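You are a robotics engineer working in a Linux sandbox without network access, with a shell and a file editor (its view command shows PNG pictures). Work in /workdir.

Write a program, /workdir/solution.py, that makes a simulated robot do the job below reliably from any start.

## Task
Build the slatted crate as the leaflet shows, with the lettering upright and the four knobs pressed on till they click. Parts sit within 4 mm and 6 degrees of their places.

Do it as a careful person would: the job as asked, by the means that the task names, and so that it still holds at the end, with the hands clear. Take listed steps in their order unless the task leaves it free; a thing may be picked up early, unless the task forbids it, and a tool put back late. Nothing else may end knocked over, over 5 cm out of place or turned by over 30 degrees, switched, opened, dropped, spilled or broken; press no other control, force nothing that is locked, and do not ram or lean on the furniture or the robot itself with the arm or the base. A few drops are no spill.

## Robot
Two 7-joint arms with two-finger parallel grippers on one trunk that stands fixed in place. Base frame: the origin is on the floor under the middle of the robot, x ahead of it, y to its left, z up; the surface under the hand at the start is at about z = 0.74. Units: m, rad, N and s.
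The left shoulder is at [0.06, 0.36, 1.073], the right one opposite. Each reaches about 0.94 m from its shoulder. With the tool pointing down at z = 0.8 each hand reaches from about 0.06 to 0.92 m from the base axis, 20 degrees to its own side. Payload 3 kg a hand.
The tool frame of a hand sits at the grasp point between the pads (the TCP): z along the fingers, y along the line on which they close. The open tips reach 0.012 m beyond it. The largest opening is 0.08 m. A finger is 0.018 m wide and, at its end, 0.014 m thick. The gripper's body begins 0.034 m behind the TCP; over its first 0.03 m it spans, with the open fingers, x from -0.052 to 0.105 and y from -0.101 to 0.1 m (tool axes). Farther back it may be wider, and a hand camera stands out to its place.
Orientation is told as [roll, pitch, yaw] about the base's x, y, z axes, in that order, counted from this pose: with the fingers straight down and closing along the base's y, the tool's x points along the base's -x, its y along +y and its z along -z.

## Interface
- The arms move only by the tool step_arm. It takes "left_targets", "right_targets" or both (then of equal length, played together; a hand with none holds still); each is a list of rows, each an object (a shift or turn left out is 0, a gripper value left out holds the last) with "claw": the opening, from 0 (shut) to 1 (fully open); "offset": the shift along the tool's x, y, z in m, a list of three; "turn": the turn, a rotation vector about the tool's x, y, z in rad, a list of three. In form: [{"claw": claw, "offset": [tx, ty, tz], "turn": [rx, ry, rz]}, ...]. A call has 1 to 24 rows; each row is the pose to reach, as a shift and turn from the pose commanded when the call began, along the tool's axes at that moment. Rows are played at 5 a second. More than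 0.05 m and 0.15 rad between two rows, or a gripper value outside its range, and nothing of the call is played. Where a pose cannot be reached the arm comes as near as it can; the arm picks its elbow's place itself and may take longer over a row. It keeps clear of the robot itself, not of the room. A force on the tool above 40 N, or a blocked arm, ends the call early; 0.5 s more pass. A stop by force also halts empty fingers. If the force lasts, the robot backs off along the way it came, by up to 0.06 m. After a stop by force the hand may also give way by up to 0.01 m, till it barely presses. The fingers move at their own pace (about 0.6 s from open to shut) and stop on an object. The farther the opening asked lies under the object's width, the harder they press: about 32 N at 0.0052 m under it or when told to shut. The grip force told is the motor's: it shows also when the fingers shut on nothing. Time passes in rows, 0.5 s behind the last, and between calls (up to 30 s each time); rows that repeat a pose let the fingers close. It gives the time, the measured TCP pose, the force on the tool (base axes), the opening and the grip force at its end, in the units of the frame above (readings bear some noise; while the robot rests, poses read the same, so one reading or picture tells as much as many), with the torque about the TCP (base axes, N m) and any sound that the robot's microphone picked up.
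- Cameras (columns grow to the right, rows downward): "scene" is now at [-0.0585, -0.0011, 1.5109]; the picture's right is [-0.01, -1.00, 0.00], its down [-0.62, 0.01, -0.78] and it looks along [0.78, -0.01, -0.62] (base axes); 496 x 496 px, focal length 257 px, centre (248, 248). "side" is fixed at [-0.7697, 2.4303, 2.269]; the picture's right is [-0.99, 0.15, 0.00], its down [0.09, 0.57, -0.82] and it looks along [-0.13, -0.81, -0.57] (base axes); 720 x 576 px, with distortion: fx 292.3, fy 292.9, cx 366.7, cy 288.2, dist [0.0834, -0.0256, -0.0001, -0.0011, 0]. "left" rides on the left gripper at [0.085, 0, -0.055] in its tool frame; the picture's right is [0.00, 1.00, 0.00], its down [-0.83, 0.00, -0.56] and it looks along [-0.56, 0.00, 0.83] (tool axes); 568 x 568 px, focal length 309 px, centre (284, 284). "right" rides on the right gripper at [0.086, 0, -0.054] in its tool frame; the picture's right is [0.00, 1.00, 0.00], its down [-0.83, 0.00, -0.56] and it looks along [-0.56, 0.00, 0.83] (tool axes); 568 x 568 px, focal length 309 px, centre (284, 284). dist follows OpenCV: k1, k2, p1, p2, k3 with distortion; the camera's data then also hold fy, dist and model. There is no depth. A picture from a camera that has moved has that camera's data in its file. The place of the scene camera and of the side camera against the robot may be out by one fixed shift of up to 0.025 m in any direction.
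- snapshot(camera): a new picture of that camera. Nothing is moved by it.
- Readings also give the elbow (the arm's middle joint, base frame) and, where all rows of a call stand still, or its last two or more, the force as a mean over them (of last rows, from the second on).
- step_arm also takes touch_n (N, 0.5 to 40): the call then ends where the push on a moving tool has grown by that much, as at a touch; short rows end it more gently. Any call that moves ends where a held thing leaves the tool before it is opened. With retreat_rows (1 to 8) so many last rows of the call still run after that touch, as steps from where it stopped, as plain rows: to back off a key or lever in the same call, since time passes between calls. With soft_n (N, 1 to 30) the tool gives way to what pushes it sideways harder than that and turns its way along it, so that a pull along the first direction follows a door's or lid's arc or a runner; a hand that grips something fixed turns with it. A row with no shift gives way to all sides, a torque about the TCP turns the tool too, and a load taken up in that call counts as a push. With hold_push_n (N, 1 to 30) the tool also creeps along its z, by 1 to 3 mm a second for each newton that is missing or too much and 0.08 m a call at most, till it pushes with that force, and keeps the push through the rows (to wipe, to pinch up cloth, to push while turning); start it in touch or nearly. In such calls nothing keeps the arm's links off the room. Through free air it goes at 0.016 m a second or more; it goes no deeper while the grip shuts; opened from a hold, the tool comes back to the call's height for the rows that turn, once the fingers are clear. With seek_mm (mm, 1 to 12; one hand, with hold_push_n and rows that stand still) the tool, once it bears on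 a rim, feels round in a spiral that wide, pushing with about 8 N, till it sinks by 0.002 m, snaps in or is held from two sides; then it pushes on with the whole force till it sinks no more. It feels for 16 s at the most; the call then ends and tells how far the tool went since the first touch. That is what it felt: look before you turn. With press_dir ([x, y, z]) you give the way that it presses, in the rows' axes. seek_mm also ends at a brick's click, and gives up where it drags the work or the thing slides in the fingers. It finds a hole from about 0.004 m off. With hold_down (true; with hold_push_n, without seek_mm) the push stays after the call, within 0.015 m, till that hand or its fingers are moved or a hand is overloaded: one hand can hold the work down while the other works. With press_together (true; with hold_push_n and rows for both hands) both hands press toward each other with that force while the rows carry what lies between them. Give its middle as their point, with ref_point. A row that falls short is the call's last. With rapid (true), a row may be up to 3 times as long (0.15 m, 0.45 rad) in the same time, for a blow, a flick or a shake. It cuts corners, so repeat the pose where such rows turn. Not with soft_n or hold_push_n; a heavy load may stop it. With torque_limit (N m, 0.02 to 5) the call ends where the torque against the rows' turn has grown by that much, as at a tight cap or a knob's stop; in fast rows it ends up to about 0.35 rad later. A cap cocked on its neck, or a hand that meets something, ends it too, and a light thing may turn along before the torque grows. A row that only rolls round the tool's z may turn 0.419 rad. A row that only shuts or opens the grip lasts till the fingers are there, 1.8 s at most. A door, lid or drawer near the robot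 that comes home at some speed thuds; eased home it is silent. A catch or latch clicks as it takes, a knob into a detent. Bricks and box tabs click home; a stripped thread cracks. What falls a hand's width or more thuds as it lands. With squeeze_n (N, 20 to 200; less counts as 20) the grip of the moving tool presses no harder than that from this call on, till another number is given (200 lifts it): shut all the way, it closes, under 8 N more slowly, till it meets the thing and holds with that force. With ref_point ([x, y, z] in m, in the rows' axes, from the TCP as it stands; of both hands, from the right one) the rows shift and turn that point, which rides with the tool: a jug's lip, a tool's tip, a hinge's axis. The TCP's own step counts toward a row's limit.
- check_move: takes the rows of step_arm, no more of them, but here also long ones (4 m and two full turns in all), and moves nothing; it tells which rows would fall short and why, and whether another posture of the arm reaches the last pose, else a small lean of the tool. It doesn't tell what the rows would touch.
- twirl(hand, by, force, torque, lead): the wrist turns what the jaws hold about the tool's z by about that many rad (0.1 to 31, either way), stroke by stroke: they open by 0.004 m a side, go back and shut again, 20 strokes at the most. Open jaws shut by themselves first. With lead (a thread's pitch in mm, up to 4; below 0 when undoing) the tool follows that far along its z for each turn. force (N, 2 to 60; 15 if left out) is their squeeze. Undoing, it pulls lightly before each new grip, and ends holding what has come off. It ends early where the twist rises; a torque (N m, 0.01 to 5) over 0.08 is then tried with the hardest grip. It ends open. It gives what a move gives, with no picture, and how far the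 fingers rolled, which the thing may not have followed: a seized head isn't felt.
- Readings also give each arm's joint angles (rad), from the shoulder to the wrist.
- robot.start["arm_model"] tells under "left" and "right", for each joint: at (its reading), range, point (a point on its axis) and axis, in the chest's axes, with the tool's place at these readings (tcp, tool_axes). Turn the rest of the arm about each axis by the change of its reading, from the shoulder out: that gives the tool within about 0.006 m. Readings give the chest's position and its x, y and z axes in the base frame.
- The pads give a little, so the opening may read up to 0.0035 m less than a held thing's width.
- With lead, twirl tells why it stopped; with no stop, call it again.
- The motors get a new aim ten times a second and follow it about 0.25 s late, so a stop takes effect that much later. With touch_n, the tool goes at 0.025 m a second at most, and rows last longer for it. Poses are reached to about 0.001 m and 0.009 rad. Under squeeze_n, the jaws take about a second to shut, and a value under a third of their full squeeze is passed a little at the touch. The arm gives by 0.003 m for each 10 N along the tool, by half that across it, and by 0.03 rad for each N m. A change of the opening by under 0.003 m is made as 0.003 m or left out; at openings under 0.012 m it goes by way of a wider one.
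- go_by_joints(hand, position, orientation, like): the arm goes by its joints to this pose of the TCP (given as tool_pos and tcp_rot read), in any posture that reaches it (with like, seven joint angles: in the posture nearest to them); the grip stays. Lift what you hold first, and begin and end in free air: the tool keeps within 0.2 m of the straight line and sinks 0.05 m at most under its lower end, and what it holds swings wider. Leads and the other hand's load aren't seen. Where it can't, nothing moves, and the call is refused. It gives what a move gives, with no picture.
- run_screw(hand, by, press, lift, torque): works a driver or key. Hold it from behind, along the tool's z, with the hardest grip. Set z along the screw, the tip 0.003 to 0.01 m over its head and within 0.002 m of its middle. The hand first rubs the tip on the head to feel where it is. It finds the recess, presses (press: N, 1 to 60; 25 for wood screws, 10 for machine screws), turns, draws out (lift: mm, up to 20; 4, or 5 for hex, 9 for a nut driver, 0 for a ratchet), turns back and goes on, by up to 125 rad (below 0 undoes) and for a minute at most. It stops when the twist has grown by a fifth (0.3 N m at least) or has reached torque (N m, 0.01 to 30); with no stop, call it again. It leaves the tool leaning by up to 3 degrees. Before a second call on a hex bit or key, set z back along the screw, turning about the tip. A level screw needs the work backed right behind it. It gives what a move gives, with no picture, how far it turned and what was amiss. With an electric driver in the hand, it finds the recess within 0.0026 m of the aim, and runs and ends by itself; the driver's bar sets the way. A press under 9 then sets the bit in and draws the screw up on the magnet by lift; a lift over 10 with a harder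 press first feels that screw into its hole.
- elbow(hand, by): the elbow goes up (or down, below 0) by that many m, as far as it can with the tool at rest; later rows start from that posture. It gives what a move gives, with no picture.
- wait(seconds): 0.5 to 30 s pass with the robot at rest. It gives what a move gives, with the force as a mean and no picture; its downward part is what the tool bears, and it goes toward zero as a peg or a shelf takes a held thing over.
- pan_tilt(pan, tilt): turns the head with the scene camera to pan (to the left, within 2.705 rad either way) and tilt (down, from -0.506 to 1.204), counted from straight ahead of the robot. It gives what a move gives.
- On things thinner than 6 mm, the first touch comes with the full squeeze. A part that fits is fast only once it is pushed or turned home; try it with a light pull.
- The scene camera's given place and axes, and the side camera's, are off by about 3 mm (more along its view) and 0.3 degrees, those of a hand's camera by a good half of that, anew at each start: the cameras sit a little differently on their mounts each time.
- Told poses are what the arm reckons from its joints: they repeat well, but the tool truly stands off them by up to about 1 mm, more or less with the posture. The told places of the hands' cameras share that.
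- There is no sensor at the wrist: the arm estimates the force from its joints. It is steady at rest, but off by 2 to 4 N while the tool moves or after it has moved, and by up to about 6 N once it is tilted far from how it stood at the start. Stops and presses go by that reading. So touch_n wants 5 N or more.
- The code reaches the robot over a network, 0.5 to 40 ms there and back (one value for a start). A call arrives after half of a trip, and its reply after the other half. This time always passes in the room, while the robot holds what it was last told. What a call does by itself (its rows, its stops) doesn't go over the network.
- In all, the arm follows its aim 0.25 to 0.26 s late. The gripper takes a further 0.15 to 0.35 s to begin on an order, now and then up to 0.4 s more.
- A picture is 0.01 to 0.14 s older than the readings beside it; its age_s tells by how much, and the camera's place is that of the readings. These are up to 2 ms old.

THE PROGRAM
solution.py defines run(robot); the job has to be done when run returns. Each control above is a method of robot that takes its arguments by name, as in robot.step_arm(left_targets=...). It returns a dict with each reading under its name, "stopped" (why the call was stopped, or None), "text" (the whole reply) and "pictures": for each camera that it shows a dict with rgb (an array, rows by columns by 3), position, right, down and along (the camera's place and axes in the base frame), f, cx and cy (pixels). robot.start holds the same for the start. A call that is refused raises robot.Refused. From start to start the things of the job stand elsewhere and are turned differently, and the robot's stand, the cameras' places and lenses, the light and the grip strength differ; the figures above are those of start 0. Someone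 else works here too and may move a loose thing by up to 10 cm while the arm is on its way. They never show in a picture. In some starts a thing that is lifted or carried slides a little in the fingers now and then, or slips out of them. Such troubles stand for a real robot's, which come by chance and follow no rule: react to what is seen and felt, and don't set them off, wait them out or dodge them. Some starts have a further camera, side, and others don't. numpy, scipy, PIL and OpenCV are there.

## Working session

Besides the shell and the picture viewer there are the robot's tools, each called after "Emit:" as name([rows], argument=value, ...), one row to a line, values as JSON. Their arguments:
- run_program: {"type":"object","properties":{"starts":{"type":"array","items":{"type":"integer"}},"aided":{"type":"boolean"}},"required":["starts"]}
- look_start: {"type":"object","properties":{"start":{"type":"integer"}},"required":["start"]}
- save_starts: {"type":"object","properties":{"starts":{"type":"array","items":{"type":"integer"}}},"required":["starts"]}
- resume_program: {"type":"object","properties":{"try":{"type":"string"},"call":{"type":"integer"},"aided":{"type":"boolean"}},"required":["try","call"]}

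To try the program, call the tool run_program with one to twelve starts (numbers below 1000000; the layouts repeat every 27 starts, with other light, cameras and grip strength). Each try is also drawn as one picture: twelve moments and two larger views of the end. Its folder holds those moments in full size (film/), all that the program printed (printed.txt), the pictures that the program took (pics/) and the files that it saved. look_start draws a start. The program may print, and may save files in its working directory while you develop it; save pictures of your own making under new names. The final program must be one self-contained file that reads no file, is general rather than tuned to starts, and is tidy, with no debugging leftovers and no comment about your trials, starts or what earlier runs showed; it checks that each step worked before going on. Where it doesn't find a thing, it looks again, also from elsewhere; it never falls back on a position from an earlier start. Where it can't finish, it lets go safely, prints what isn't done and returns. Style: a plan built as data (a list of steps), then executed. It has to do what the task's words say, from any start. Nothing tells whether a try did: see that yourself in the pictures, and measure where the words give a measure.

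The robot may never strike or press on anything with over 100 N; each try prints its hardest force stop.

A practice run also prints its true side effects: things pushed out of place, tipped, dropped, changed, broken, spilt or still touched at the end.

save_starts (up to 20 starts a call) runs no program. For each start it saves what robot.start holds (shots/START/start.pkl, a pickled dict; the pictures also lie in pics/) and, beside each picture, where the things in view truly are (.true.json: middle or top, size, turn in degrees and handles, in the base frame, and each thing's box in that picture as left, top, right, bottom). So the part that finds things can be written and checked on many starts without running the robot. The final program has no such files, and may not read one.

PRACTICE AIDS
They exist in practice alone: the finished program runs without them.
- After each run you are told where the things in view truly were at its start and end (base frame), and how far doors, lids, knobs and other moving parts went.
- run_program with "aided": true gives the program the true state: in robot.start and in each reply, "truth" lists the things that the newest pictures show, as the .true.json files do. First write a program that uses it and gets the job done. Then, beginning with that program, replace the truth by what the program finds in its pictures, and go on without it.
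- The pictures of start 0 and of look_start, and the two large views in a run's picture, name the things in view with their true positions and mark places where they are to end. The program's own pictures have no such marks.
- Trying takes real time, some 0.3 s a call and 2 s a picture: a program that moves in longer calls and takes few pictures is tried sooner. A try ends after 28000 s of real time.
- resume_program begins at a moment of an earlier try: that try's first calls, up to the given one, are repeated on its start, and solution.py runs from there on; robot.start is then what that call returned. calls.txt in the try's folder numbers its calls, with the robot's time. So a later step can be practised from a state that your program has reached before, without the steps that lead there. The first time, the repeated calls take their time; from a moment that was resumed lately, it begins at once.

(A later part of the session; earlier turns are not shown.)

```bash
cd /workdir && cat src/b_vision.py
```

```text
# ---------------------------------------------------------------- pictures

NOMINAL_MOUNT = shift(0.085, 0, -0.055) @ turn(y=-np.arctan2(85, 125)) @ turn(z=np.pi / 2)


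def finger_bodies(tool, opening):
    return [Body('finger', turn(z=angle) @ shift(y=opening / 2), tool) for angle in (0, np.pi)]


def hand_bodies(tool, opening):
    return finger_bodies(tool, opening) + [Body('palm', np.eye(4), tool), Body('camera', np.eye(4), tool)]


def out_of_sight(camera, points, blockers, owner=None):
    """Which points lie behind the blockers, or so near their outline that edges would mix."""
    covered = np.zeros(len(points), bool)
    for body in blockers:
        to_body = inv(body.world)
        eye = apply(to_body, camera)
        rays = apply(to_body, points) - eye
        rays[np.abs(rays) < 1e-9] = 1e-9
        margin = -1.3 * MM if body is owner else 1.0 * MM
        low, high = body.shape.boxes[:, 0] - margin - eye, body.shape.boxes[:, 1] + margin - eye
        a, b = low[:, None] / rays, high[:, None] / rays
        enter, leave = np.minimum(a, b).max(2), np.maximum(a, b).min(2)
        covered |= ((enter < leave) & (leave > 0) & (enter < 1 - 2 * MM / norm(rays))).any(0)
    return covered


class View:
    """A picture of a hand's camera, with a map for each colour that tells the things apart."""

    def __init__(self, picture, tool, mount, hands):
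        self.tool, self.mount = tool, mount
        self.focal, self.centre = picture['f'], np.array([picture['cx'], picture['cy']]) - 0.5
        self.hands = hands
        rgb = np.asarray(picture['rgb'], np.float32)
        self.image = cv2.GaussianBlur(rgb, (0, 0), 0.7)
        self.clear = self.mask_without(self.hands)
        self.colours = self.sort_colours(rgb)

    @property
    def camera(self):
        return self.tool.pose @ self.mount.pose

    def project(self, points):
        local = apply(inv(self.camera), points)
        depth = np.maximum(local[..., 2], 1e-4)
        return local[..., :2] / depth[..., None] * self.focal + self.centre, depth

    @staticmethod
    def read(layer, pixels):
        """A layer's values at a 2-D array of pixel positions; zero outside the picture."""
        return cv2.remap(layer, np.clip(pixels, -9, 9999).astype(np.float32), None, cv2.INTER_LINEAR)

    def mask_without(self, bodies):
        mask = np.ones(self.image.shape[:2], np.uint8)
        for body in bodies:
            for box in body.shape.boxes:
                pixels, depth = self.project(apply(body.world, list(itertools.product(*box.T))))
                if depth.min() > 0.005:
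                    cv2.fillConvexPoly(mask, cv2.convexHull(np.clip(pixels, -9999, 9999).astype(np.int32)), 0)
        return cv2.erode(mask, np.ones((5, 5), np.uint8)).astype(np.float32)

    def sort_colours(self, rgb):
        """Colours are judged against the red table's, which cancels cast and exposure."""
        level = np.log(cv2.GaussianBlur(rgb, (0, 0), 1.2) + 6)
        red, warm, bright = level[..., 0] - level[..., 1], level[..., 1] - level[..., 2], level[..., 1]
        reddish = (red > 0.22) & (red - warm > 0.2)
        if reddish.sum() < 500:
            reddish = red - warm >= np.percentile(red - warm, 99)
        red = red / max(np.median(red[reddish]), 0.25)
        warm, bright = warm - np.median(warm[reddish]), bright - np.median(bright[reddish])
        tinted = ramp(warm, 0.06, 0.14)
        green = ramp(-red, 0.25, 0.6) * ramp(warm, -0.07, 0.02)
        wood = tinted * ramp(red, -0.2, 0.05)
        maps = {'green': green, 'wood': wood, 'light': wood * ramp(bright, 0.0, 0.45),
                'table': (1 - tinted) * ramp(red, 0.25, 0.5), 'part': np.maximum(green, wood),
                'white': (1 - tinted) * ramp(-red, -0.4, -0.2) * ramp(bright, 0.2, 0.6)}
        return {name: layer.astype(np.float32) for name, layer in maps.items()}

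    def hidden(self, points, blockers, owner=None):
        if len(points) == 0 or len(blockers) == 0:
            return np.zeros(len(points), bool)
        pixels, depth = self.project(points)
        corners, corner_depth = self.project(np.array([apply(body.world, body.shape.corners) for body in blockers]))
        overlap = (corners.min(1) < pixels.max(0) + 4) & (corners.max(1) > pixels.min(0) - 4)
        near = itertools.compress(blockers, overlap.all(1) & (corner_depth.min(1) < depth.max()))
        return out_of_sight(self.camera[:3, 3], points, near, owner)

    def visible_edges(self, body, blockers):
        """Indices of the body's edge points that should show in this picture."""
        shape = body.shape
        towards = apply(inv(body.world), self.camera[:3, 3]) - shape.points
        front_a, front_b = (towards * shape.normal_a).sum(1) > 0, (towards * shape.normal_b).sum(1) > 0
        points = apply(body.world, shape.points)
        pixels, _ = self.project(points)
        inside = ((pixels > 8) & (pixels < np.array(self.image.shape[1::-1]) - 9)).all(1)
        index = np.flatnonzero(((front_a != front_b) | (front_a & shape.sharp)) & inside)
        return index[~self.hidden(points[index], list(blockers) + self.hands, body)]

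    def seek_edges(self, pixels, across, reach):
        """For each point: how far across lies the likeliest edge (pixels), and its contrast."""
        offsets = np.arange(-2 * reach - 1.5, 2 * reach + 1.6, 0.5)
        line = pixels[:, None] + offsets[:, None] * across[:, None]
        along = across[:, None, ::-1] * [1, -1]
        profile = sum(self.read(self.image, line + side * along) for side in (-1.5, 0, 1.5)) / 3
        slope = norm(profile[:, 2:] - profile[:, :-2])
        left, here, right = slope[:, :-2], slope[:, 1:-1], slope[:, 2:]
        place = offsets[2:-2] + 0.25 * (right - left) / np.maximum(2 * here - left - right, 1e-6)
        contrast = here / (norm(profile[:, 2:-2]) + 40) * ((here > left) & (here >= right))
        best = np.argmax(contrast / (contrast + 0.1) * np.exp(-0.5 * (offsets[2:-2] / reach) ** 2), 1)
        rows = np.arange(len(pixels))
        return np.clip(place[rows, best], -99, 99), contrast[rows, best]


# ---------------------------------------------------------------- fitting shapes to pictures

def slack(moves, turns):
    """How far a pose may be off: mm along and degrees about each of its own axes."""
    return np.r_[np.broadcast_to(moves, 3) * MM, np.broadcast_to(turns, 3) * DEG]


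def match_edges(view, body, index, reach):
    """Edge points, their misfit in pixels, its change as they move, their weight and contrast."""
    pose, camera = body.world, view.camera
    points = apply(pose, body.shape.points[index])
    pixels, depth = view.project(points)
    along = view.project(points + body.shape.steps[index] @ pose[:3, :3].T)[0] - pixels
    across = unit(along)[:, ::-1] * [1, -1]
    misfit, contrast = view.seek_edges(pixels, across, reach)
    change = np.c_[across * view.focal, -(across * (pixels - view.centre)).sum(1)] / depth[:, None]
    return points, misfit, change @ camera[:3, :3].T, np.minimum(norm(along) / 6, 1.5), contrast


def fit(views, bodies, free, blockers=(), reaches=(4, 2.5, 1.5, 1, 1)):
    """Moves the free frames ({frame: slack}) till the bodies' edges lie on those in the pictures."""
    column = {frame: slice(6 * i, 6 * i + 6) for i, frame in enumerate(free)}
    begun = {frame: frame.pose for frame in free}
    stiffness = np.concatenate(list(free.values())) ** -2.0
    blockers = list(dict.fromkeys([*bodies, *blockers]))
    seen = []
    for stage, reach in enumerate(np.repeat(reaches, 2)):
        if stage % 6 == 0:
            seen = [(view, body, view.visible_edges(body, blockers)) for view in views for body in bodies]
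        drift = np.concatenate([to_twist(inv(begun[frame]) @ frame.pose) for frame in free])
        normal, pull = np.diag(stiffness), -stiffness * drift
        for view, body, index in seen:
            if len(index) == 0:
                continue
            points, misfit, change, weight, contrast = match_edges(view, body, index, reach)
            weight = weight * ramp(contrast, 0.008, 0.06) / (1 + (misfit / (0.5 * reach)) ** 2) ** 2
            jacobian = np.zeros((len(index), len(pull)))
            movers = [(frame, frame.world, 1) for frame in body.chain()]
            for frame, pose, sign in movers + [(view.tool, view.tool.pose, -1), (view.mount, view.camera, -1)]:
                if frame in column:
                    lever = np.cross(points - pose[:3, 3], change)
                    jacobian[:, column[frame]] += sign * np.c_[change @ pose[:3, :3], lever @ pose[:3, :3]]
            normal += jacobian.T @ (jacobian * weight[:, None])
            pull += jacobian.T @ (weight * misfit)
        step = np.linalg.solve(normal, pull)
        for frame in free:
            frame.pose = frame.pose @ from_twist(step[column[frame]])


def edge_support(views, bodies, blockers=()):
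    """The share of the bodies' visible edges that the pictures show where they should be."""
    blockers = list(dict.fromkeys([*bodies, *blockers]))
    found, expected = 0.0, 1.0
    for view, body in itertools.product(views, bodies):
        index = view.visible_edges(body, blockers)
        if len(index):
            _, misfit, _, weight, contrast = match_edges(view, body, index, 1)
            found += (weight * (np.abs(misfit) < 1) * ramp(contrast, 0.01, 0.03)).sum()
            expected += weight.sum()
    return found / expected


def colour_support(views, body, blockers=()):
    """The share of the body's bulk that has its colour in the pictures; None if none of it shows."""
    shape = body.shape
    points = apply(body.world, shape.core)
    others = [other for other in blockers if other is not body]
    found = expected = 0.0
    for view in views:
        pixels = view.project(points)[0][None]
        shows = view.read(view.clear, pixels)[0] * ~view.hidden(points, others)
        found += (shows * view.read(view.colours[shape.colour.replace('light', 'wood')], pixels)[0]).sum()
        expected += shows.sum()
    return found / expected if expected > 0.08 * len(points) else None


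# ---------------------------------------------------------------- finding things on the table

class Overview:
    """Pictures laid over each other as seen from above, without the things that are known already."""

    CELL = 3 * MM
    ORIGIN = np.array([0.36, -0.78])
    SIZE = (250, 540)

    def __init__(self, views, known=()):
        self.views, self.layers = views, {}
        self.masks = [view.clear * view.mask_without(known) for view in views]
        self.places = np.stack(np.indices(self.SIZE), -1) * self.CELL + self.ORIGIN

    def readings(self, colour, height):
        """For each picture: its colour map at that height, and how much it counts at each place."""
        points = np.dstack([self.places, np.full(self.SIZE, height)])
        for view, mask in zip(self.views, self.masks):
            pixels, _ = view.project(points)
            rays = view.camera[:3, 3] - points
            yield view.read(view.colours[colour], pixels), view.read(mask, pixels) / (rays ** 2).sum(2) ** 2

    def layer(self, colour, height):
        key = colour, round(height / MM)
        if key not in self.layers:
            values, weights = map(np.array, zip(*self.readings(colour, height)))
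            self.layers[key] = ((values * weights).sum(0) / (weights.sum(0) + 1)).astype(np.float32)
        return self.layers[key]

    def pattern(self, bodies):
        """What the bodies look like from above: (colour, height, stencil) for each level."""
        centre = bodies[0].middle[:2]
        radius = max(norm(apply(body.world, body.shape.corners)[:, :2] - centre).max() for body in bodies)
        half = 3 * int(radius / self.CELL + 6) + 1
        tops = [(apply(body.world, list(itertools.product(*box.T))), body.shape.colour)
                for body in bodies for box in body.shape.boxes]
        label = np.zeros((2 * half + 1, 2 * half + 1), np.uint8)
        levels = []
        for corners, colour in sorted(tops, key=lambda top: top[0][:, 2].max()):
            height = corners[:, 2].max()
            level = next((old for old in levels if old[0] == colour and height - old[1] < 6 * MM), (colour, height))
            levels += [level] * (level not in levels)
            outline = np.round((corners[:, 1::-1] - centre[::-1]) / MM + half).astype(np.int32)
            cv2.fillConvexPoly(label, cv2.convexHull(outline), levels.index(level) + 1)
        pattern = []
        for number, (colour, height) in enumerate(levels, 1):
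            inside = label == number
            alike = np.isin(label, [i for i, level in enumerate(levels, 1) if level[0] == colour])
            if number == 1 and len(bodies) > 1:
                colour, inside, alike = 'part', label > 0, label > 0
            around = cv2.dilate(inside.astype(np.uint8), np.ones((21, 21), np.uint8)).astype(bool) & ~alike
            if inside.sum() > 60 and around.sum() > 60:
                pattern.append((colour, height, (inside / inside.sum() - around / around.sum()).astype(np.float32)))
        return pattern

    def find(self, bodies, turns, count=3, allowed=1.0):
        """The likeliest poses of bodies[0], with the rest riding on it, shifted and turned on the table."""
        pattern = self.pattern(bodies)
        best, best_turn = np.full(self.SIZE, -1.0), np.zeros(self.SIZE)
        for angle in turns:
            score = 0
            for colour, height, stencil in pattern:
                size = len(stencil)
                spin = cv2.getRotationMatrix2D((size // 2, size // 2), angle / DEG, 1)
                kernel = cv2.resize(cv2.warpAffine(stencil, spin, (size, size)), (size // 3, size // 3),
                                    interpolation=cv2.INTER_AREA) * 9 / len(pattern)
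                score = score + cv2.filter2D(self.layer(colour, height), -1, kernel, borderType=cv2.BORDER_CONSTANT)
            best_turn[score > best] = angle
            best = np.maximum(best, score)
        best = best * allowed
        centred = shift(*-bodies[0].middle[:2]) @ bodies[0].world
        found = []
        for _ in range(count):
            cell = np.unravel_index(np.argmax(best), self.SIZE)
            found.append((best[cell], shift(*self.places[cell]) @ turn(z=best_turn[cell]) @ centred))
            best[norm(self.places - self.places[cell]) < 20 * MM] = -1
        return found

    def table(self):
        red = np.max([values * (weights > 1) for values, weights in self.readings('table', TABLE_Z)], 0)
        red = cv2.morphologyEx((red > 0.5).astype(np.uint8), cv2.MORPH_OPEN, np.ones((9, 9), np.uint8))
        centre, size, angle = cv2.minAreaRect(self.places[red > 0].astype(np.float32))
        across = (angle + 90 * (size[0] > size[1]) + 90) % 180 - 90
        return Table(shift(*centre, TABLE_Z) @ turn(z=across * DEG), np.sort(size) / 2)


class Table(namedtuple('Table', 'pose half')):
    """The table's top; its x axis points to the wall behind it."""

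    def inset(self, points):
        """How far the points lie inside the table's edge."""
        local = (points[..., :2] - self.pose[:2, 3]) @ self.pose[:2, :2]
        return (self.half - np.abs(local)).min(-1)
```

```bash
cd /workdir && cat src/c_scene.py src/d_arm.py
```

```text
# ---------------------------------------------------------------- what is known of the scene

ON_TABLE = slack((10, 10, 0.3), (0.1, 0.1, 5))
IN_SLOT = slack((0.3, 2, 0.05), (6, 0.02, 0.2))
BETWEEN_ARMS = slack(1, 0.1)
FIXTURES = ('floor', 'leaflet', 'post rack', 'long rack', 'short rack')
LOOSE = ('bar',) * 2 + ('knob',) * 4


class Relief:
    """The height of whatever stands at each place; behind and beside the table stand walls."""

    CELL = 1.5 * MM
    ORIGIN = np.array([0.36, -0.96])
    SIZE = (540, 1280)

    def __init__(self, bodies, table):
        self.heights = np.full(self.SIZE, 2.0 if table else TABLE_Z, np.float32)
        self.widened = {}
        if table:
            back, side = table.half + (0.02, 0.13)
            self.paint(apply(table.pose, oblong(-1, back, -side, side, 0)))
        boxes = [apply(body.world, list(itertools.product(*box.T))) for body in bodies for box in body.shape.boxes]
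        for corners in sorted(boxes, key=lambda corners: corners[:, 2].max()):
            self.paint(corners)

    def cells(self, points):
        return np.round((points[..., :2] - self.ORIGIN) / self.CELL).astype(np.int32)

    def paint(self, corners):
        outline = cv2.convexHull(self.cells(corners)[:, ::-1].copy())
        cv2.fillConvexPoly(self.heights, outline, float(corners[:, 2].max()))

    def gap(self, points, margin):
        """The least height of the points over anything that stands within margin of them."""
        size = 2 * round(margin / self.CELL) + 1
        if size not in self.widened:
            self.widened[size] = cv2.dilate(self.heights, cv2.getStructuringElement(cv2.MORPH_ELLIPSE, (size, size)))
        cells = np.clip(self.cells(points), 0, np.array(self.SIZE) - 1)
        return (points[..., 2] - self.widened[size][cells[..., 0], cells[..., 1]]).min(-1)


class Scene:
    def __init__(self):
        self.bodies, self.table = [], None

    def all(self, kind):
        return [body for body in self.bodies if body.kind == kind]

    @property
    def floor(self):
        return self.all('floor')[0]

    def loose(self):
        return [body for body in self.bodies if body.parent is None and body.kind not in FIXTURES]

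    def vacant(self, holder, places):
        taken = [part.pose[:3, 3] for part in self.group(holder)[1:]]
        return [place for place in places if all(norm(place[:3, 3] - spot) > 8 * MM for spot in taken)]

    def group(self, root):
        """A thing and the parts that sit in it."""
        return [root] + [body for body in self.bodies if body.parent is root]

    def others(self, bodies):
        return [body for body in self.bodies if body not in bodies]

    def relief(self, without=(), extra=()):
        return Relief(self.others(without) + list(extra), self.table)

    def likeness(self, views, group, blockers=()):
        """How well edges and colours bear out that these bodies are where they are thought to be."""
        blockers = [*self.others(group), *group, *blockers]
        colours = [colour_support(views, body, blockers) for body in group if body.kind not in SLOTS]
        colours = [share for share in colours if share is not None] or [group[0].kind in SLOTS]
        return edge_support(views, group, blockers) * (np.mean(colours) + min(colours)) / 2

    def best_fit(self, views, bodies, free, frame, starts):
        """Fits with the frame begun at each of these poses and keeps the best; gives its likeness."""
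        begun, results = {other: other.pose for other in free}, []
        for start in starts:
            for other, pose in {**begun, frame: start}.items():
                other.pose = pose
            fit(views, bodies, free, self.bodies)
            results.append((self.likeness(views, bodies), {other: other.pose for other in free}))
        likeness, poses = max(results, key=lambda result: result[0])
        for other, pose in poses.items():
            other.pose = pose
        return likeness

    def settle(self, views, group, poses, watcher=None):
        """Fits a thing on the table, with what it holds; gives its likeness. Slats may lean in their slots."""
        root = group[0]
        free = {root: ON_TABLE, **({watcher.tool: BETWEEN_ARMS} if watcher else {})}
        likeness = self.best_fit(views, group, free, root, map(root.levelled, poses))
        upright = {slat: slat.pose for slat in group[1:] if 'slat' in slat.kind and root.kind in SLOTS}
        if upright and 0.2 < likeness < 0.8:
            for slat, pose in upright.items():
                leaning = [pose @ shift(z=-16 * MM) @ turn(x=angle * DEG) @ shift(z=16 * MM) for angle in (0, 6, -6)]
                self.best_fit(views, [slat], {slat: IN_SLOT}, slat, leaning)
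            likeness = self.best_fit(views, group, {**free, **dict.fromkeys(upright, IN_SLOT)}, root, [root.pose])
            for slat, pose in upright.items():
                slat.pose = pose
        return likeness

    def locate(self, views, group):
        """Looks all over the table for a thing that stands upright. Tells whether it is found."""
        root, before = group[0], group[0].pose
        overview = Overview(views, self.others(group))
        on_table = self.table.inset(overview.places)
        if root.kind == 'leaflet':
            score, root.pose = overview.find(as_delivered('leaflet edge'), np.arange(-30, 31, 2) * DEG, 1,
                                             on_table > 0.06)[0]
            fit(views, group, {root: ON_TABLE * 2}, self.bodies, reaches=(10, 6, 3, 2, 1))
            return score > 0.2
        turns = [0] if root.kind == 'knob' else np.arange(0, 360 if len(group) > 1 else 180, 3) * DEG
        found = overview.find(group, turns, 5 if len(group) > 1 else 2, on_table > 0)
        if self.settle(views, group, [pose for _, pose in found]) > 0.25:
            if self.settle(views, group, [root.pose @ shift(*step) for step in NUDGES * 3 * MM]) > 0.35:
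                return True
        root.pose = before
        return False

    def confirm(self, views, root):
        """Measures a thing anew where it was last seen. Tells whether it is still there."""
        group, before, watcher = self.group(root), root.pose, views[1] if len(views) == 2 else None
        likeness = self.settle(views, group, [before], watcher)
        for distance, angle in ((3 * MM, 0), (5 * MM, 2 * DEG), (5 * MM, -2 * DEG), (2 * MM, 0)):
            if likeness < 0.72:
                nearby = [root.pose @ shift(*step) @ turn(z=angle) for step in NUDGES * distance]
                likeness = self.settle(views, group, [root.pose] + nearby, watcher)
        if likeness < 0.45:
            root.pose = before
        return likeness >= 0.45

    def discover(self, views, kind):
        """Adds a thing of that kind that is not known yet, if the pictures show one."""
        group = as_delivered(kind)
        found = self.locate(views, group)
        if found:
            self.bodies += group
        return found

    def calibrate(self, views):
        """Fits everything at once, which also tells how the cameras sit on the hands."""
        things = self.others(self.all('leaflet'))
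        free = {body: slack((10, 10, 0.01), (0.01, 0.01, 5)) for body in things if body.parent is None}
        for body in free:
            body.pose = body.levelled(body.pose)
        free.update({view.mount: slack(2, 0.2) for view in views})
        fit(views, things, free, self.bodies, reaches=(6, 4, 3, 2, 1.5))
        free.update({view.tool: slack(0.4, 0.05) for view in views})
        fit(views, things, free, self.bodies, reaches=(1.5, 1, 1))


# ---------------------------------------------------------------- the arms

DOWN = np.diag([-1.0, 1.0, -1.0, 1.0])
WIDE = 0.08
FULL_SPAN = 0.715


def hand_pose(x, y, z, yaw=0.0, tilt=0.0):
    """Fingers down, turned by yaw, then tilted so that the camera looks farther ahead."""
    return shift(x, y, z) @ turn(z=yaw) @ DOWN @ turn(y=-tilt)


class Arm:
    def __init__(self, robot, name):
        self.robot, self.name = robot, name
        model = robot.start['arm_model'][name]
        self.shoulder = np.add(model['point'][0], robot.start['chest position'])
        self.side = np.sign(self.shoulder[1])
        self.mid_roll = self.side * np.mean(model['range'][6])
        self.rest = hand_pose(0.47, 0.41 * self.side, 1.05, -0.6 * self.side)
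        self.tool, self.mount = Frame(np.eye(4)), Frame(NOMINAL_MOUNT)
        self.grip = Frame(np.eye(4), self.tool)
        self.other = self.load = self.grasp = None
        self.note(robot.start)
        self.aim = self.tool.pose

    def note(self, reply):
        angles = Rotation.from_euler('xyz', reply[self.name + '_tcp_rot']).as_rotvec()
        self.tool.pose = shift(*reply[self.name + '_tool_pos']) @ turn(*angles) @ DOWN
        self.opening = reply[self.name + '_grip_width']
        self.force = np.array(reply[self.name + '_force'])
        self.report = reply.get('text', '')

    def wrist(self, poses):
        axis = poses[..., :3, 2]
        flange = poses[..., :3, 3] - 0.207 * axis
        return flange + 0.088 * unit(np.cross(axis, np.cross(self.shoulder - flange, axis)))

    def strain(self, poses, leeway=0):
        """0 for easy poses, up to 3 at the end of the arm's reach, infinite beyond its joints."""
        back = self.shoulder - self.wrist(poses)
        span = norm(back)
        x, y, z = np.moveaxis(np.einsum('...i,...ij->...j', back, poses[..., :3, :3]), -1, 0)
        roll = np.abs(wrap(np.arctan2(y, x) - self.mid_roll))
        forearm = np.arccos(np.clip((span ** 2 + 0.3928 ** 2 - 0.3266 ** 2) / (2 * 0.3928 * span), -1, 1)) + 0.21
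        possible = ((0.25 < span) & (span < FULL_SPAN + 3 * MM * leeway) & (roll < 2.6 + 0.15 * leeway)
                    & (np.arccos(-z / span) - forearm > -0.4 - 0.1 * leeway))
        return np.where(possible, 3 * ramp(span, 0.685, FULL_SPAN) ** 2 + 0.5 * ramp(roll, 0.5, 2.6) ** 2, np.inf)

    def line(self, a, b, step=0.045, angle=0.13):
        """Poses on the straight way from a to b, rolling the way that the wrist can go."""
        ends = []
        for pose in (a, b):
            lean = pose @ DOWN
            yaw = np.arctan2(lean[1, 0] - lean[0, 1], lean[0, 0] + lean[1, 1])
            ahead = self.wrist(pose) - self.shoulder
            easiest = np.arctan2(ahead[1], ahead[0]) + self.mid_roll
            ends.append(np.r_[to_twist(lean @ turn(z=-yaw))[:5], easiest + wrap(yaw - easiest)])
        change = ends[1] - ends[0]
        count = max(1, int(np.ceil(max(norm(change[:3]) / step, (norm(change[3:5]) + abs(change[5])) / angle))))
        return [shift(*row[:3]) @ turn(*row[3:5]) @ turn(z=row[5]) @ DOWN for row in np.linspace(*ends, count + 1)[1:]]

    def play(self, poses, opening=None, **options):
        """Goes through the poses. Tells why the arm stopped early, or None."""
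        claw = {} if opening is None else {'claw': float(np.clip(opening / WIDE, 0, 1))}
        for first in range(0, len(poses), 24):
            batch = poses[first:first + 24]
            twists = [to_twist(inv(self.aim) @ pose).tolist() for pose in batch]
            rows = [{'offset': twist[:3], 'turn': twist[3:], **claw} for twist in twists]
            reply = self.robot.step_arm(**{self.name + '_targets': rows}, **options)
            self.note(reply)
            miss = to_twist(inv(batch[-1]) @ self.tool.pose)
            near = norm(miss[:3]) < 1.5 * MM and norm(miss[3:]) < 0.012 and not reply['stopped']
            self.aim = between(batch[-1], self.tool.pose, 0.4 if near else 1.0)
            if self.load and self.opening < 0.45 * self.grasp.width:
                raise Dropped(f'the {self.load.kind} slipped out of the fingers')
            if reply['stopped']:
                return reply['stopped']
            if norm(miss[:3]) > 8 * MM or norm(miss[3:]) > 0.08:
                return 'the arm fell short'
        return None

    def move(self, pose, opening=None, step=0.03, **options):
        return self.play(self.line(self.aim, pose, step) + [pose], opening, **options)

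    def set_fingers(self, opening):
        self.play([self.aim] * 3, opening)

    def hold(self, part, grasp):
        """From now on the part rides with the hand; the pads have squared it up between them."""
        self.grip.pose = from_twist(to_twist(inv(self.tool.pose) @ part.world @ grasp.pose) * [1, 0, 1, 0, 1, 0])
        part.parent, part.pose = self.grip, inv(grasp.pose)
        self.load, self.grasp = part, grasp

    def placing(self, pose):
        """The hand's pose that puts its load at that pose."""
        return pose @ inv(self.grip.pose @ self.load.pose)

    def bodies(self):
        return hand_bodies(Frame(self.tool.pose), self.opening)

    def look(self):
        picture = self.robot.snapshot(camera=self.name)['pictures'][self.name]
        axes = Rotation.from_matrix(np.c_[picture['right'], picture['down'], picture['along']]).as_rotvec()
        pose = turn(*axes) @ inv(NOMINAL_MOUNT)
        pose[:3, 3] = self.tool.pose[:3, 3]
        self.tool.pose = pose
        return View(picture, Frame(pose), self.mount, self.bodies()[:3] + self.other.bodies())
```

```bash
cd /workdir && cat src/e_planning.py
```

```text
# ---------------------------------------------------------------- choosing grasps, paths and spots

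def crate_places(spots, height, yaw=0.0):
    return [shift(x * MM, y * MM, height * MM) @ turn(z=yaw) for x, y in spots]


LONG_SIDES, SHORT_SIDES = [(0, -73), (0, 73)], [(-108, 0), (108, 0)]
PLACES = {
    'post': crate_places(CORNERS, 24),
    'long plain slat': crate_places(LONG_SIDES, 46), 'short plain slat': crate_places(SHORT_SIDES, 46, np.pi / 2),
    'long green slat': crate_places(LONG_SIDES, 90), 'short green slat': crate_places(SHORT_SIDES, 90, np.pi / 2),
    'bar': crate_places(SHORT_SIDES, 119, np.pi / 2), 'knob': crate_places(CORNERS, 135.5),
}
# Between two near posts the hand has no room to go all the way down: the slat slides the last bit.
SLIDES_HOME = {'short plain slat': 15 * MM}
FIRM = 3.0  # grasps that cost more serve to move a part, but not to fit it
CLEAR = 12 * MM

Grasp = namedtuple('Grasp', 'pose width opening cost')
Way = namedtuple('Way', 'cost arm part grasp goal')


def spins(kind):
    """The turns about its upright that leave a part as it was."""
    count = {'post': 4, 'knob': 12}.get(kind, 2)
    return [turn(z=2 * np.pi * i / count) for i in range(count)]


def touches(bodies, points, margin):
    for body in bodies:
        local, boxes = apply(inv(body.world), points)[:, None], body.shape.boxes
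        if ((local > boxes[:, 0] - margin) & (local < boxes[:, 1] + margin)).all(2).any():
            return True
    return False


@lru_cache(maxsize=None)
def grasps(kind):
    """Ways to hold a part from above: along it, at a depth, tilted, with more or less room."""
    shape = SHAPES[kind]
    width = 24 * MM if kind == 'knob' else 2 * shape.high[1]
    heights = {'post': (83, 74, 60), 'knob': (5, 8), 'bar': (7.5, 10.5)}.get(kind, (8, 12))
    lengths = [x for x in (0, 13, 26, 38, 54, 70) if x == 0 or (x + 10) * MM < shape.high[0]]
    hand = hand_bodies(None, width)[2:]
    found = []
    for x, depth, tilt in itertools.product({*lengths, *(-x for x in lengths)}, range(len(heights)),
                                            (0, 10, -10, 18, -18, 26, -26, 35, -35, 45, -45)):
        pose = hand_pose(x * MM, 0, heights[depth] * MM, tilt=tilt * DEG)
        cost = (x / 32) ** 2 + (tilt / 24) ** 2 + 0.4 * depth
        if not touches(hand, apply(inv(pose), shape.skin), 3 * MM):
            found += [Grasp(spin @ pose, width, width + room * MM, cost + extra)
                      for spin in spins(kind) for room, extra in ((18, 0), (11, 0.5))]
    return found


def fingertips_on(part):
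    """Ways to set the shut fingers' tips on the middle of a lying part."""
    found = []
    for yaw, tilt in itertools.product(range(0, 360, 30), (0, -22, -42)):
        pose = hand_pose(0, 0, 0, yaw * DEG, tilt * DEG)
        tip = apply(pose, [7 * MM * np.sign(tilt), 0, 12 * MM])
        pose = shift(*np.r_[part.middle[:2], part.skin[:, 2].max() + 1.5 * MM] - tip) @ pose
        found.append(Grasp(inv(part.world) @ pose, 0, 0, abs(tilt) / 40))
    return found


@lru_cache(maxsize=32)
def hand_points(opening):
    """Points on the fingers, and on the rest of the hand."""
    skins = [body.skin for body in hand_bodies(None, opening)]
    return np.vstack(skins[:2]), np.vstack(skins[2:])


def wrist_points(arm, pose):
    return arm.wrist(pose) + np.vstack([circle(75, -20), circle(45, -65), [[0, 0, -75]]]) * MM


def cramp(arm, pose, opening, relief):
    """0 where the hand has room, 1 where it is tight, infinite where it would touch something."""
    fingers, palm = (apply(pose, points) for points in hand_points(opening))
    palm = np.vstack([palm, wrist_points(arm, pose)])
    if relief.gap(fingers, 1.5 * MM) < 0.9 * MM or relief.gap(palm, 4.5 * MM) < 3 * MM:
        return np.inf
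    return float(relief.gap(fingers, 4.5 * MM) < 0.9 * MM or relief.gap(palm, 9 * MM) < 7 * MM)


def best_way(arms, part, goals, relief, limit=FIRM, lift=0.05, options=None):
    """The easiest grasp that works both where the part is and at one of its goal poses, or None."""
    options = options or [grasp for grasp in grasps(part.kind) if grasp.cost <= limit]
    poses = np.array([part.world, *goals])[:, None] @ np.array([grasp.pose for grasp in options])
    best = None
    for arm in arms:
        strain = np.maximum(arm.strain(poses), arm.strain(raised(poses, lift)))
        costs = strain[0] + strain[1:] + [grasp.cost for grasp in options]
        room = lru_cache(maxsize=None)(lambda i, j, arm=arm: cramp(arm, poses[i, j], options[j].opening, relief))
        for i, j in zip(*np.unravel_index(np.argsort(costs, None), costs.shape)):
            to_beat = best.cost if best else np.inf
            if costs[i, j] >= to_beat:
                break
            if costs[i, j] + room(0, j) < to_beat and costs[i, j] + room(0, j) + room(i + 1, j) < to_beat:
                best = Way(costs[i, j] + room(0, j) + room(i + 1, j), arm, part, options[j], goals[i])
    return best


def cheapest(ways):
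    return min(filter(None, ways), key=lambda way: way.cost, default=None)


def at_height(pose, height):
    return raised(pose, height - pose[2, 3])


def clear_height(arm, pose, opening, relief):
    """The lowest height at which the hand, so turned, passes over everything with its load."""
    points = np.vstack(hand_points(round(opening, 3)))
    if arm.load:
        points = np.vstack([points, apply(inv(arm.tool.pose), arm.load.skin)])
    points = np.vstack([apply(pose, points), wrist_points(arm, pose)])
    return pose[2, 3] - relief.gap(points, CLEAR) + CLEAR


def lifted(arm, pose, opening, relief):
    return at_height(pose, max(pose[2, 3], clear_height(arm, pose, opening, relief)))


def upright_leg(a, b):
    return norm(a[:2, 3] - b[:2, 3]) < 0.1 * MM and np.allclose(a[:3, :3], b[:3, :3], atol=1e-4)


def route(arm, goal, opening, relief):
    """Corners of a free path for the hand: up, across and down, nearer the shoulder if need be."""
    def drawn_in(pose, distance):
        return lifted(arm, shift(*unit((arm.shoulder - pose[:3, 3])[:2]) * distance) @ pose, opening, relief)

    for first, second in sorted(itertools.product((0, 0.05, 0.12, 0.22), repeat=2), key=sum):
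        stops = [drawn_in(arm.aim, 0), drawn_in(arm.aim, first), drawn_in(goal, second), drawn_in(goal, 0)]
        corners = [arm.aim, stops[0]]
        for a, b in zip(stops, stops[1:]):
            line = arm.line(a, b, CLEAR, 0.1)
            needed = [clear_height(arm, pose, opening, relief) for pose in line]
            if any(pose[2, 3] < height - 3 * MM for pose, height in zip(line, needed)):
                corners += [at_height(pose, max(pose[2, 3], *needed)) for pose in (a, b)]
            corners.append(b)
        corners.append(goal)
        corners = [b for a, b, c in zip(corners, corners[1:], corners[2:]) if not upright_leg(a, c)] + [goal]
        poses = [pose for a, b in zip([arm.aim] + corners, corners) for pose in arm.line(a, b)]
        if np.isfinite(arm.strain(np.array(poses), leeway=1)).all():
            return corners
    raise Trouble(f'the {arm.name} hand has no free way')


def viewpoint(target, distance, bearing, tilt):
    """The pose of a hand whose camera looks at the target."""
    hand = hand_pose(0, 0, 0, bearing, tilt)
    return shift(*target - apply(hand @ NOMINAL_MOUNT, [0, 0, distance])) @ hand


def watching_pose(watcher, part, relief):
    """Where a hand's camera sees most of the part, out of the other hand's way down."""
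    def bulk(arm, pose):
        return np.vstack([apply(pose, np.vstack(hand_points(WIDE))[::4]), wrist_points(arm, pose)])

    busy = np.vstack([bulk(watcher.other, watcher.other.aim), part.skin])
    busy = cKDTree(np.vstack([busy - [0, 0, drop] for drop in (0, 0.06, 0.12)]))
    scores = []
    for distance, bearing, tilt in itertools.product((0.32, 0.37, 0.43, 0.5), (30, 45, 60, 75, 90), (20, 32)):
        pose = viewpoint(part.middle - [0, 0, 0.02], distance, -watcher.side * bearing * DEG, tilt * DEG)
        if (watcher.strain(pose) < 2 and clear_height(watcher, pose, WIDE, relief) < pose[2, 3]
                and busy.query(bulk(watcher, pose))[0].min() > 0.055):
            unseen = out_of_sight(apply(pose, NOMINAL_MOUNT[:3, 3]), part.skin[::3], watcher.other.bodies()).mean()
            scores.append((unseen + 1.5 * distance + abs(bearing - 60) / 300 + tilt / 200, pose))
    return min(scores, key=lambda score: score[0], default=(0, None))[1]


def slides(pose, distance, step, angle, angle_step):
    """Poses on the table round the given one."""
    steps = np.arange(-(distance // step), distance // step + 1) * step
    turns = [pose @ turn(z=a) for a in np.arange(-angle, angle + 1, angle_step) * DEG]
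    moves = [shift(x, y) for x in steps for y in steps if np.hypot(x, y) <= distance]
    return (np.array(moves)[:, None] @ np.array(turns)).reshape(-1, 4, 4)


def spread(poses, points):
    """The points at each of the poses."""
    return np.einsum('nij,pj->npi', poses[:, :3, :3], points) + poses[:, None, :3, 3]


def effort(pose, goals):
    """How far a thing's rim has to slide to reach each goal."""
    corners = square(100, 0) * MM
    return norm(spread(goals, corners) - apply(pose, corners)).mean(1)


def best_slide(thing, goals, costs, relief, margin, surcharge=lambda goal: 0):
    """The cheapest goal that the thing can be slid to without meeting anything."""
    foot = apply(inv(thing.pose), thing.skin[thing.skin[:, 2] < TABLE_Z + 3 * MM] + [0, 0, 4 * MM]) * 0.96
    best, least = thing.pose, np.inf
    for i in np.argsort(costs):
        if costs[i] >= least:
            break
        stays = np.allclose(goals[i], thing.pose)
        if stays or relief.gap(apply(goals[i], foot), margin) > 0:
            cost = costs[i] + surcharge(goals[i])
            if cost < least and (stays or relief.gap(spread(sweep(thing.pose, goals[i]), foot), 4.5 * MM).min() > 0):
                best, least = goals[i], cost
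    return best


def sweep(a, b):
    return np.array([between(a, b, share) for share in np.linspace(0.1, 1, 10)])


def by_nearness(arms, thing):
    return sorted(arms, key=lambda arm: norm(arm.shoulder - thing.middle))


def work_spot(scene, arms):
    """Where the crate should stand for both hands to reach it and have room round it."""
    floor = scene.floor
    fixed = Relief([body for body in scene.others([floor]) if body.kind in FIXTURES], scene.table)
    hand_room = np.vstack([oblong(-60, 60, -174, 174, 80), oblong(-209, 209, -50, 50, 80),
                           oblong(-165, 165, -130, 130, 120), oblong(-126, 126, -91, 91, 15)]) * MM
    goals = slides(floor.pose, 0.26, 0.01, 90, 7.5)
    goals = goals[fixed.gap(spread(goals, hand_room), CLEAR) > CLEAR]
    inset = scene.table.inset(spread(goals, floor.shape.corners)).min(1)
    goals, inset = goals[inset > -6 * MM], inset[inset > -6 * MM]
    costs = 25 * effort(floor.pose, goals) + 2 * ramp(-inset, -15 * MM, 6 * MM)
    for part in scene.loose():
        local = (part.skin[::5, :2] - goals[:, None, :2, 3]) @ goals[:, :2, :2]
        movable = best_way(arms, part, [part.pose], scene.relief([part]), np.inf)
        costs += (np.abs(local) < floor.shape.high[:2] + 20 * MM).all(2).any(1) * (0.7 if movable else 15)
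    for rack, spots, height, tilt in (('post rack', CORNERS, 140, 14), ('long rack', LONG_SIDES + SHORT_SIDES, 55, 0)):
        holds = np.array([spin @ hand_pose(0, 0, 0, tilt=t * DEG) for t in (0, tilt, -tilt) for spin in spins('post')])
        near, far = by_nearness(arms, scene.all(rack)[0])
        for place in crate_places(spots, height):
            poses = (goals @ place)[:, None] @ holds
            costs += np.minimum((near.strain(poses) + np.repeat([0, 2, 2], 4)).min(1),
                                far.strain(poses[:, :4]).min(1) + 12)
    return best_slide(floor, goals, costs, fixed, 18 * MM)


def rack_spot(scene, arms, rack, home):
    """Where a rack should stand for its parts to be within reach; for its last part, near its home."""
    arm, parts = by_nearness(arms, rack)[0], scene.group(rack)[1:]
    relief = scene.relief(scene.group(rack))
    goals = np.vstack([[rack.pose], slides(home, 40 * MM, 8 * MM, 24, 8)])
    if len(parts) > 1:
        goals = np.vstack([goals, slides(rack.pose, 0.12, 0.02, 60, 15)])
    goals = goals[scene.table.inset(spread(goals, rack.shape.corners)).min(1)
                  > min(0, scene.table.inset(rack.skin).min() - MM)]
    turned = np.arctan2(goals[:, 1, 0], goals[:, 0, 0]) - yaw_of(home)
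    astray = (norm(goals[:, :2, 3] - home[:2, 3]) > 45 * MM) | (np.abs(wrap(turned)) > 27 * DEG)
    work = effort(rack.pose, goals)
    costs = 25 * work + 1.5 * (work > MM) + astray * (2.0 if len(parts) > 1 else 100)
    options = [grasp for grasp in grasps(parts[0].kind)[::2] if grasp.cost <= FIRM]
    holds = np.array([grasp.pose for grasp in options])

    def ease(poses):
        return arm.strain(poses[..., None, :, :] @ holds) + [grasp.cost for grasp in options]

    def crowding(goal):
        total = 0
        for part in parts:
            plain = np.minimum(ease(goal @ part.pose), 30)
            roomy = (plain[j] for j in np.argsort(plain)[:24] if plain[j] < 30
                     and cramp(arm, goal @ part.pose @ holds[j], options[j].opening, relief) == 0)
            total += next(roomy, 30) - plain.min()
        return total

    for part in parts:
        costs += np.minimum(ease(goals @ part.pose).min(1), 30)
    return best_slide(rack, goals, costs, relief, 9 * MM, crowding)


def finished_crate(pose):
    floor = Body('floor', pose)
    return [floor] + [Body(kind, place, floor) for kind in PLACES for place in PLACES[kind]]


def free_spots(scene, part, reserved):
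    """Poses in which the part can stand upright: in its rack, or on the table away from other things."""
    if part.kind not in LOOSE:
        rack, = scene.all(part.kind.split()[0] + ' rack')
        return [rack.pose @ slot for slot in scene.vacant(rack, SLOTS[rack.kind])]
    poses = slides(shift(*scene.table.pose[:2, 3]) @ as_delivered(part.kind)[0].pose, 0.6, 0.025,
                   90 * (part.kind == 'bar'), 30)
    outline = part.shape.skin[part.shape.skin[:, 2] == part.shape.low[2]] + [0, 0, MM]
    poses = poses[scene.table.inset(spread(poses, part.shape.corners)).min(1) > 25 * MM]
    return list(poses[scene.relief([part], reserved).gap(spread(poses, outline), 27 * MM) > 0])
```

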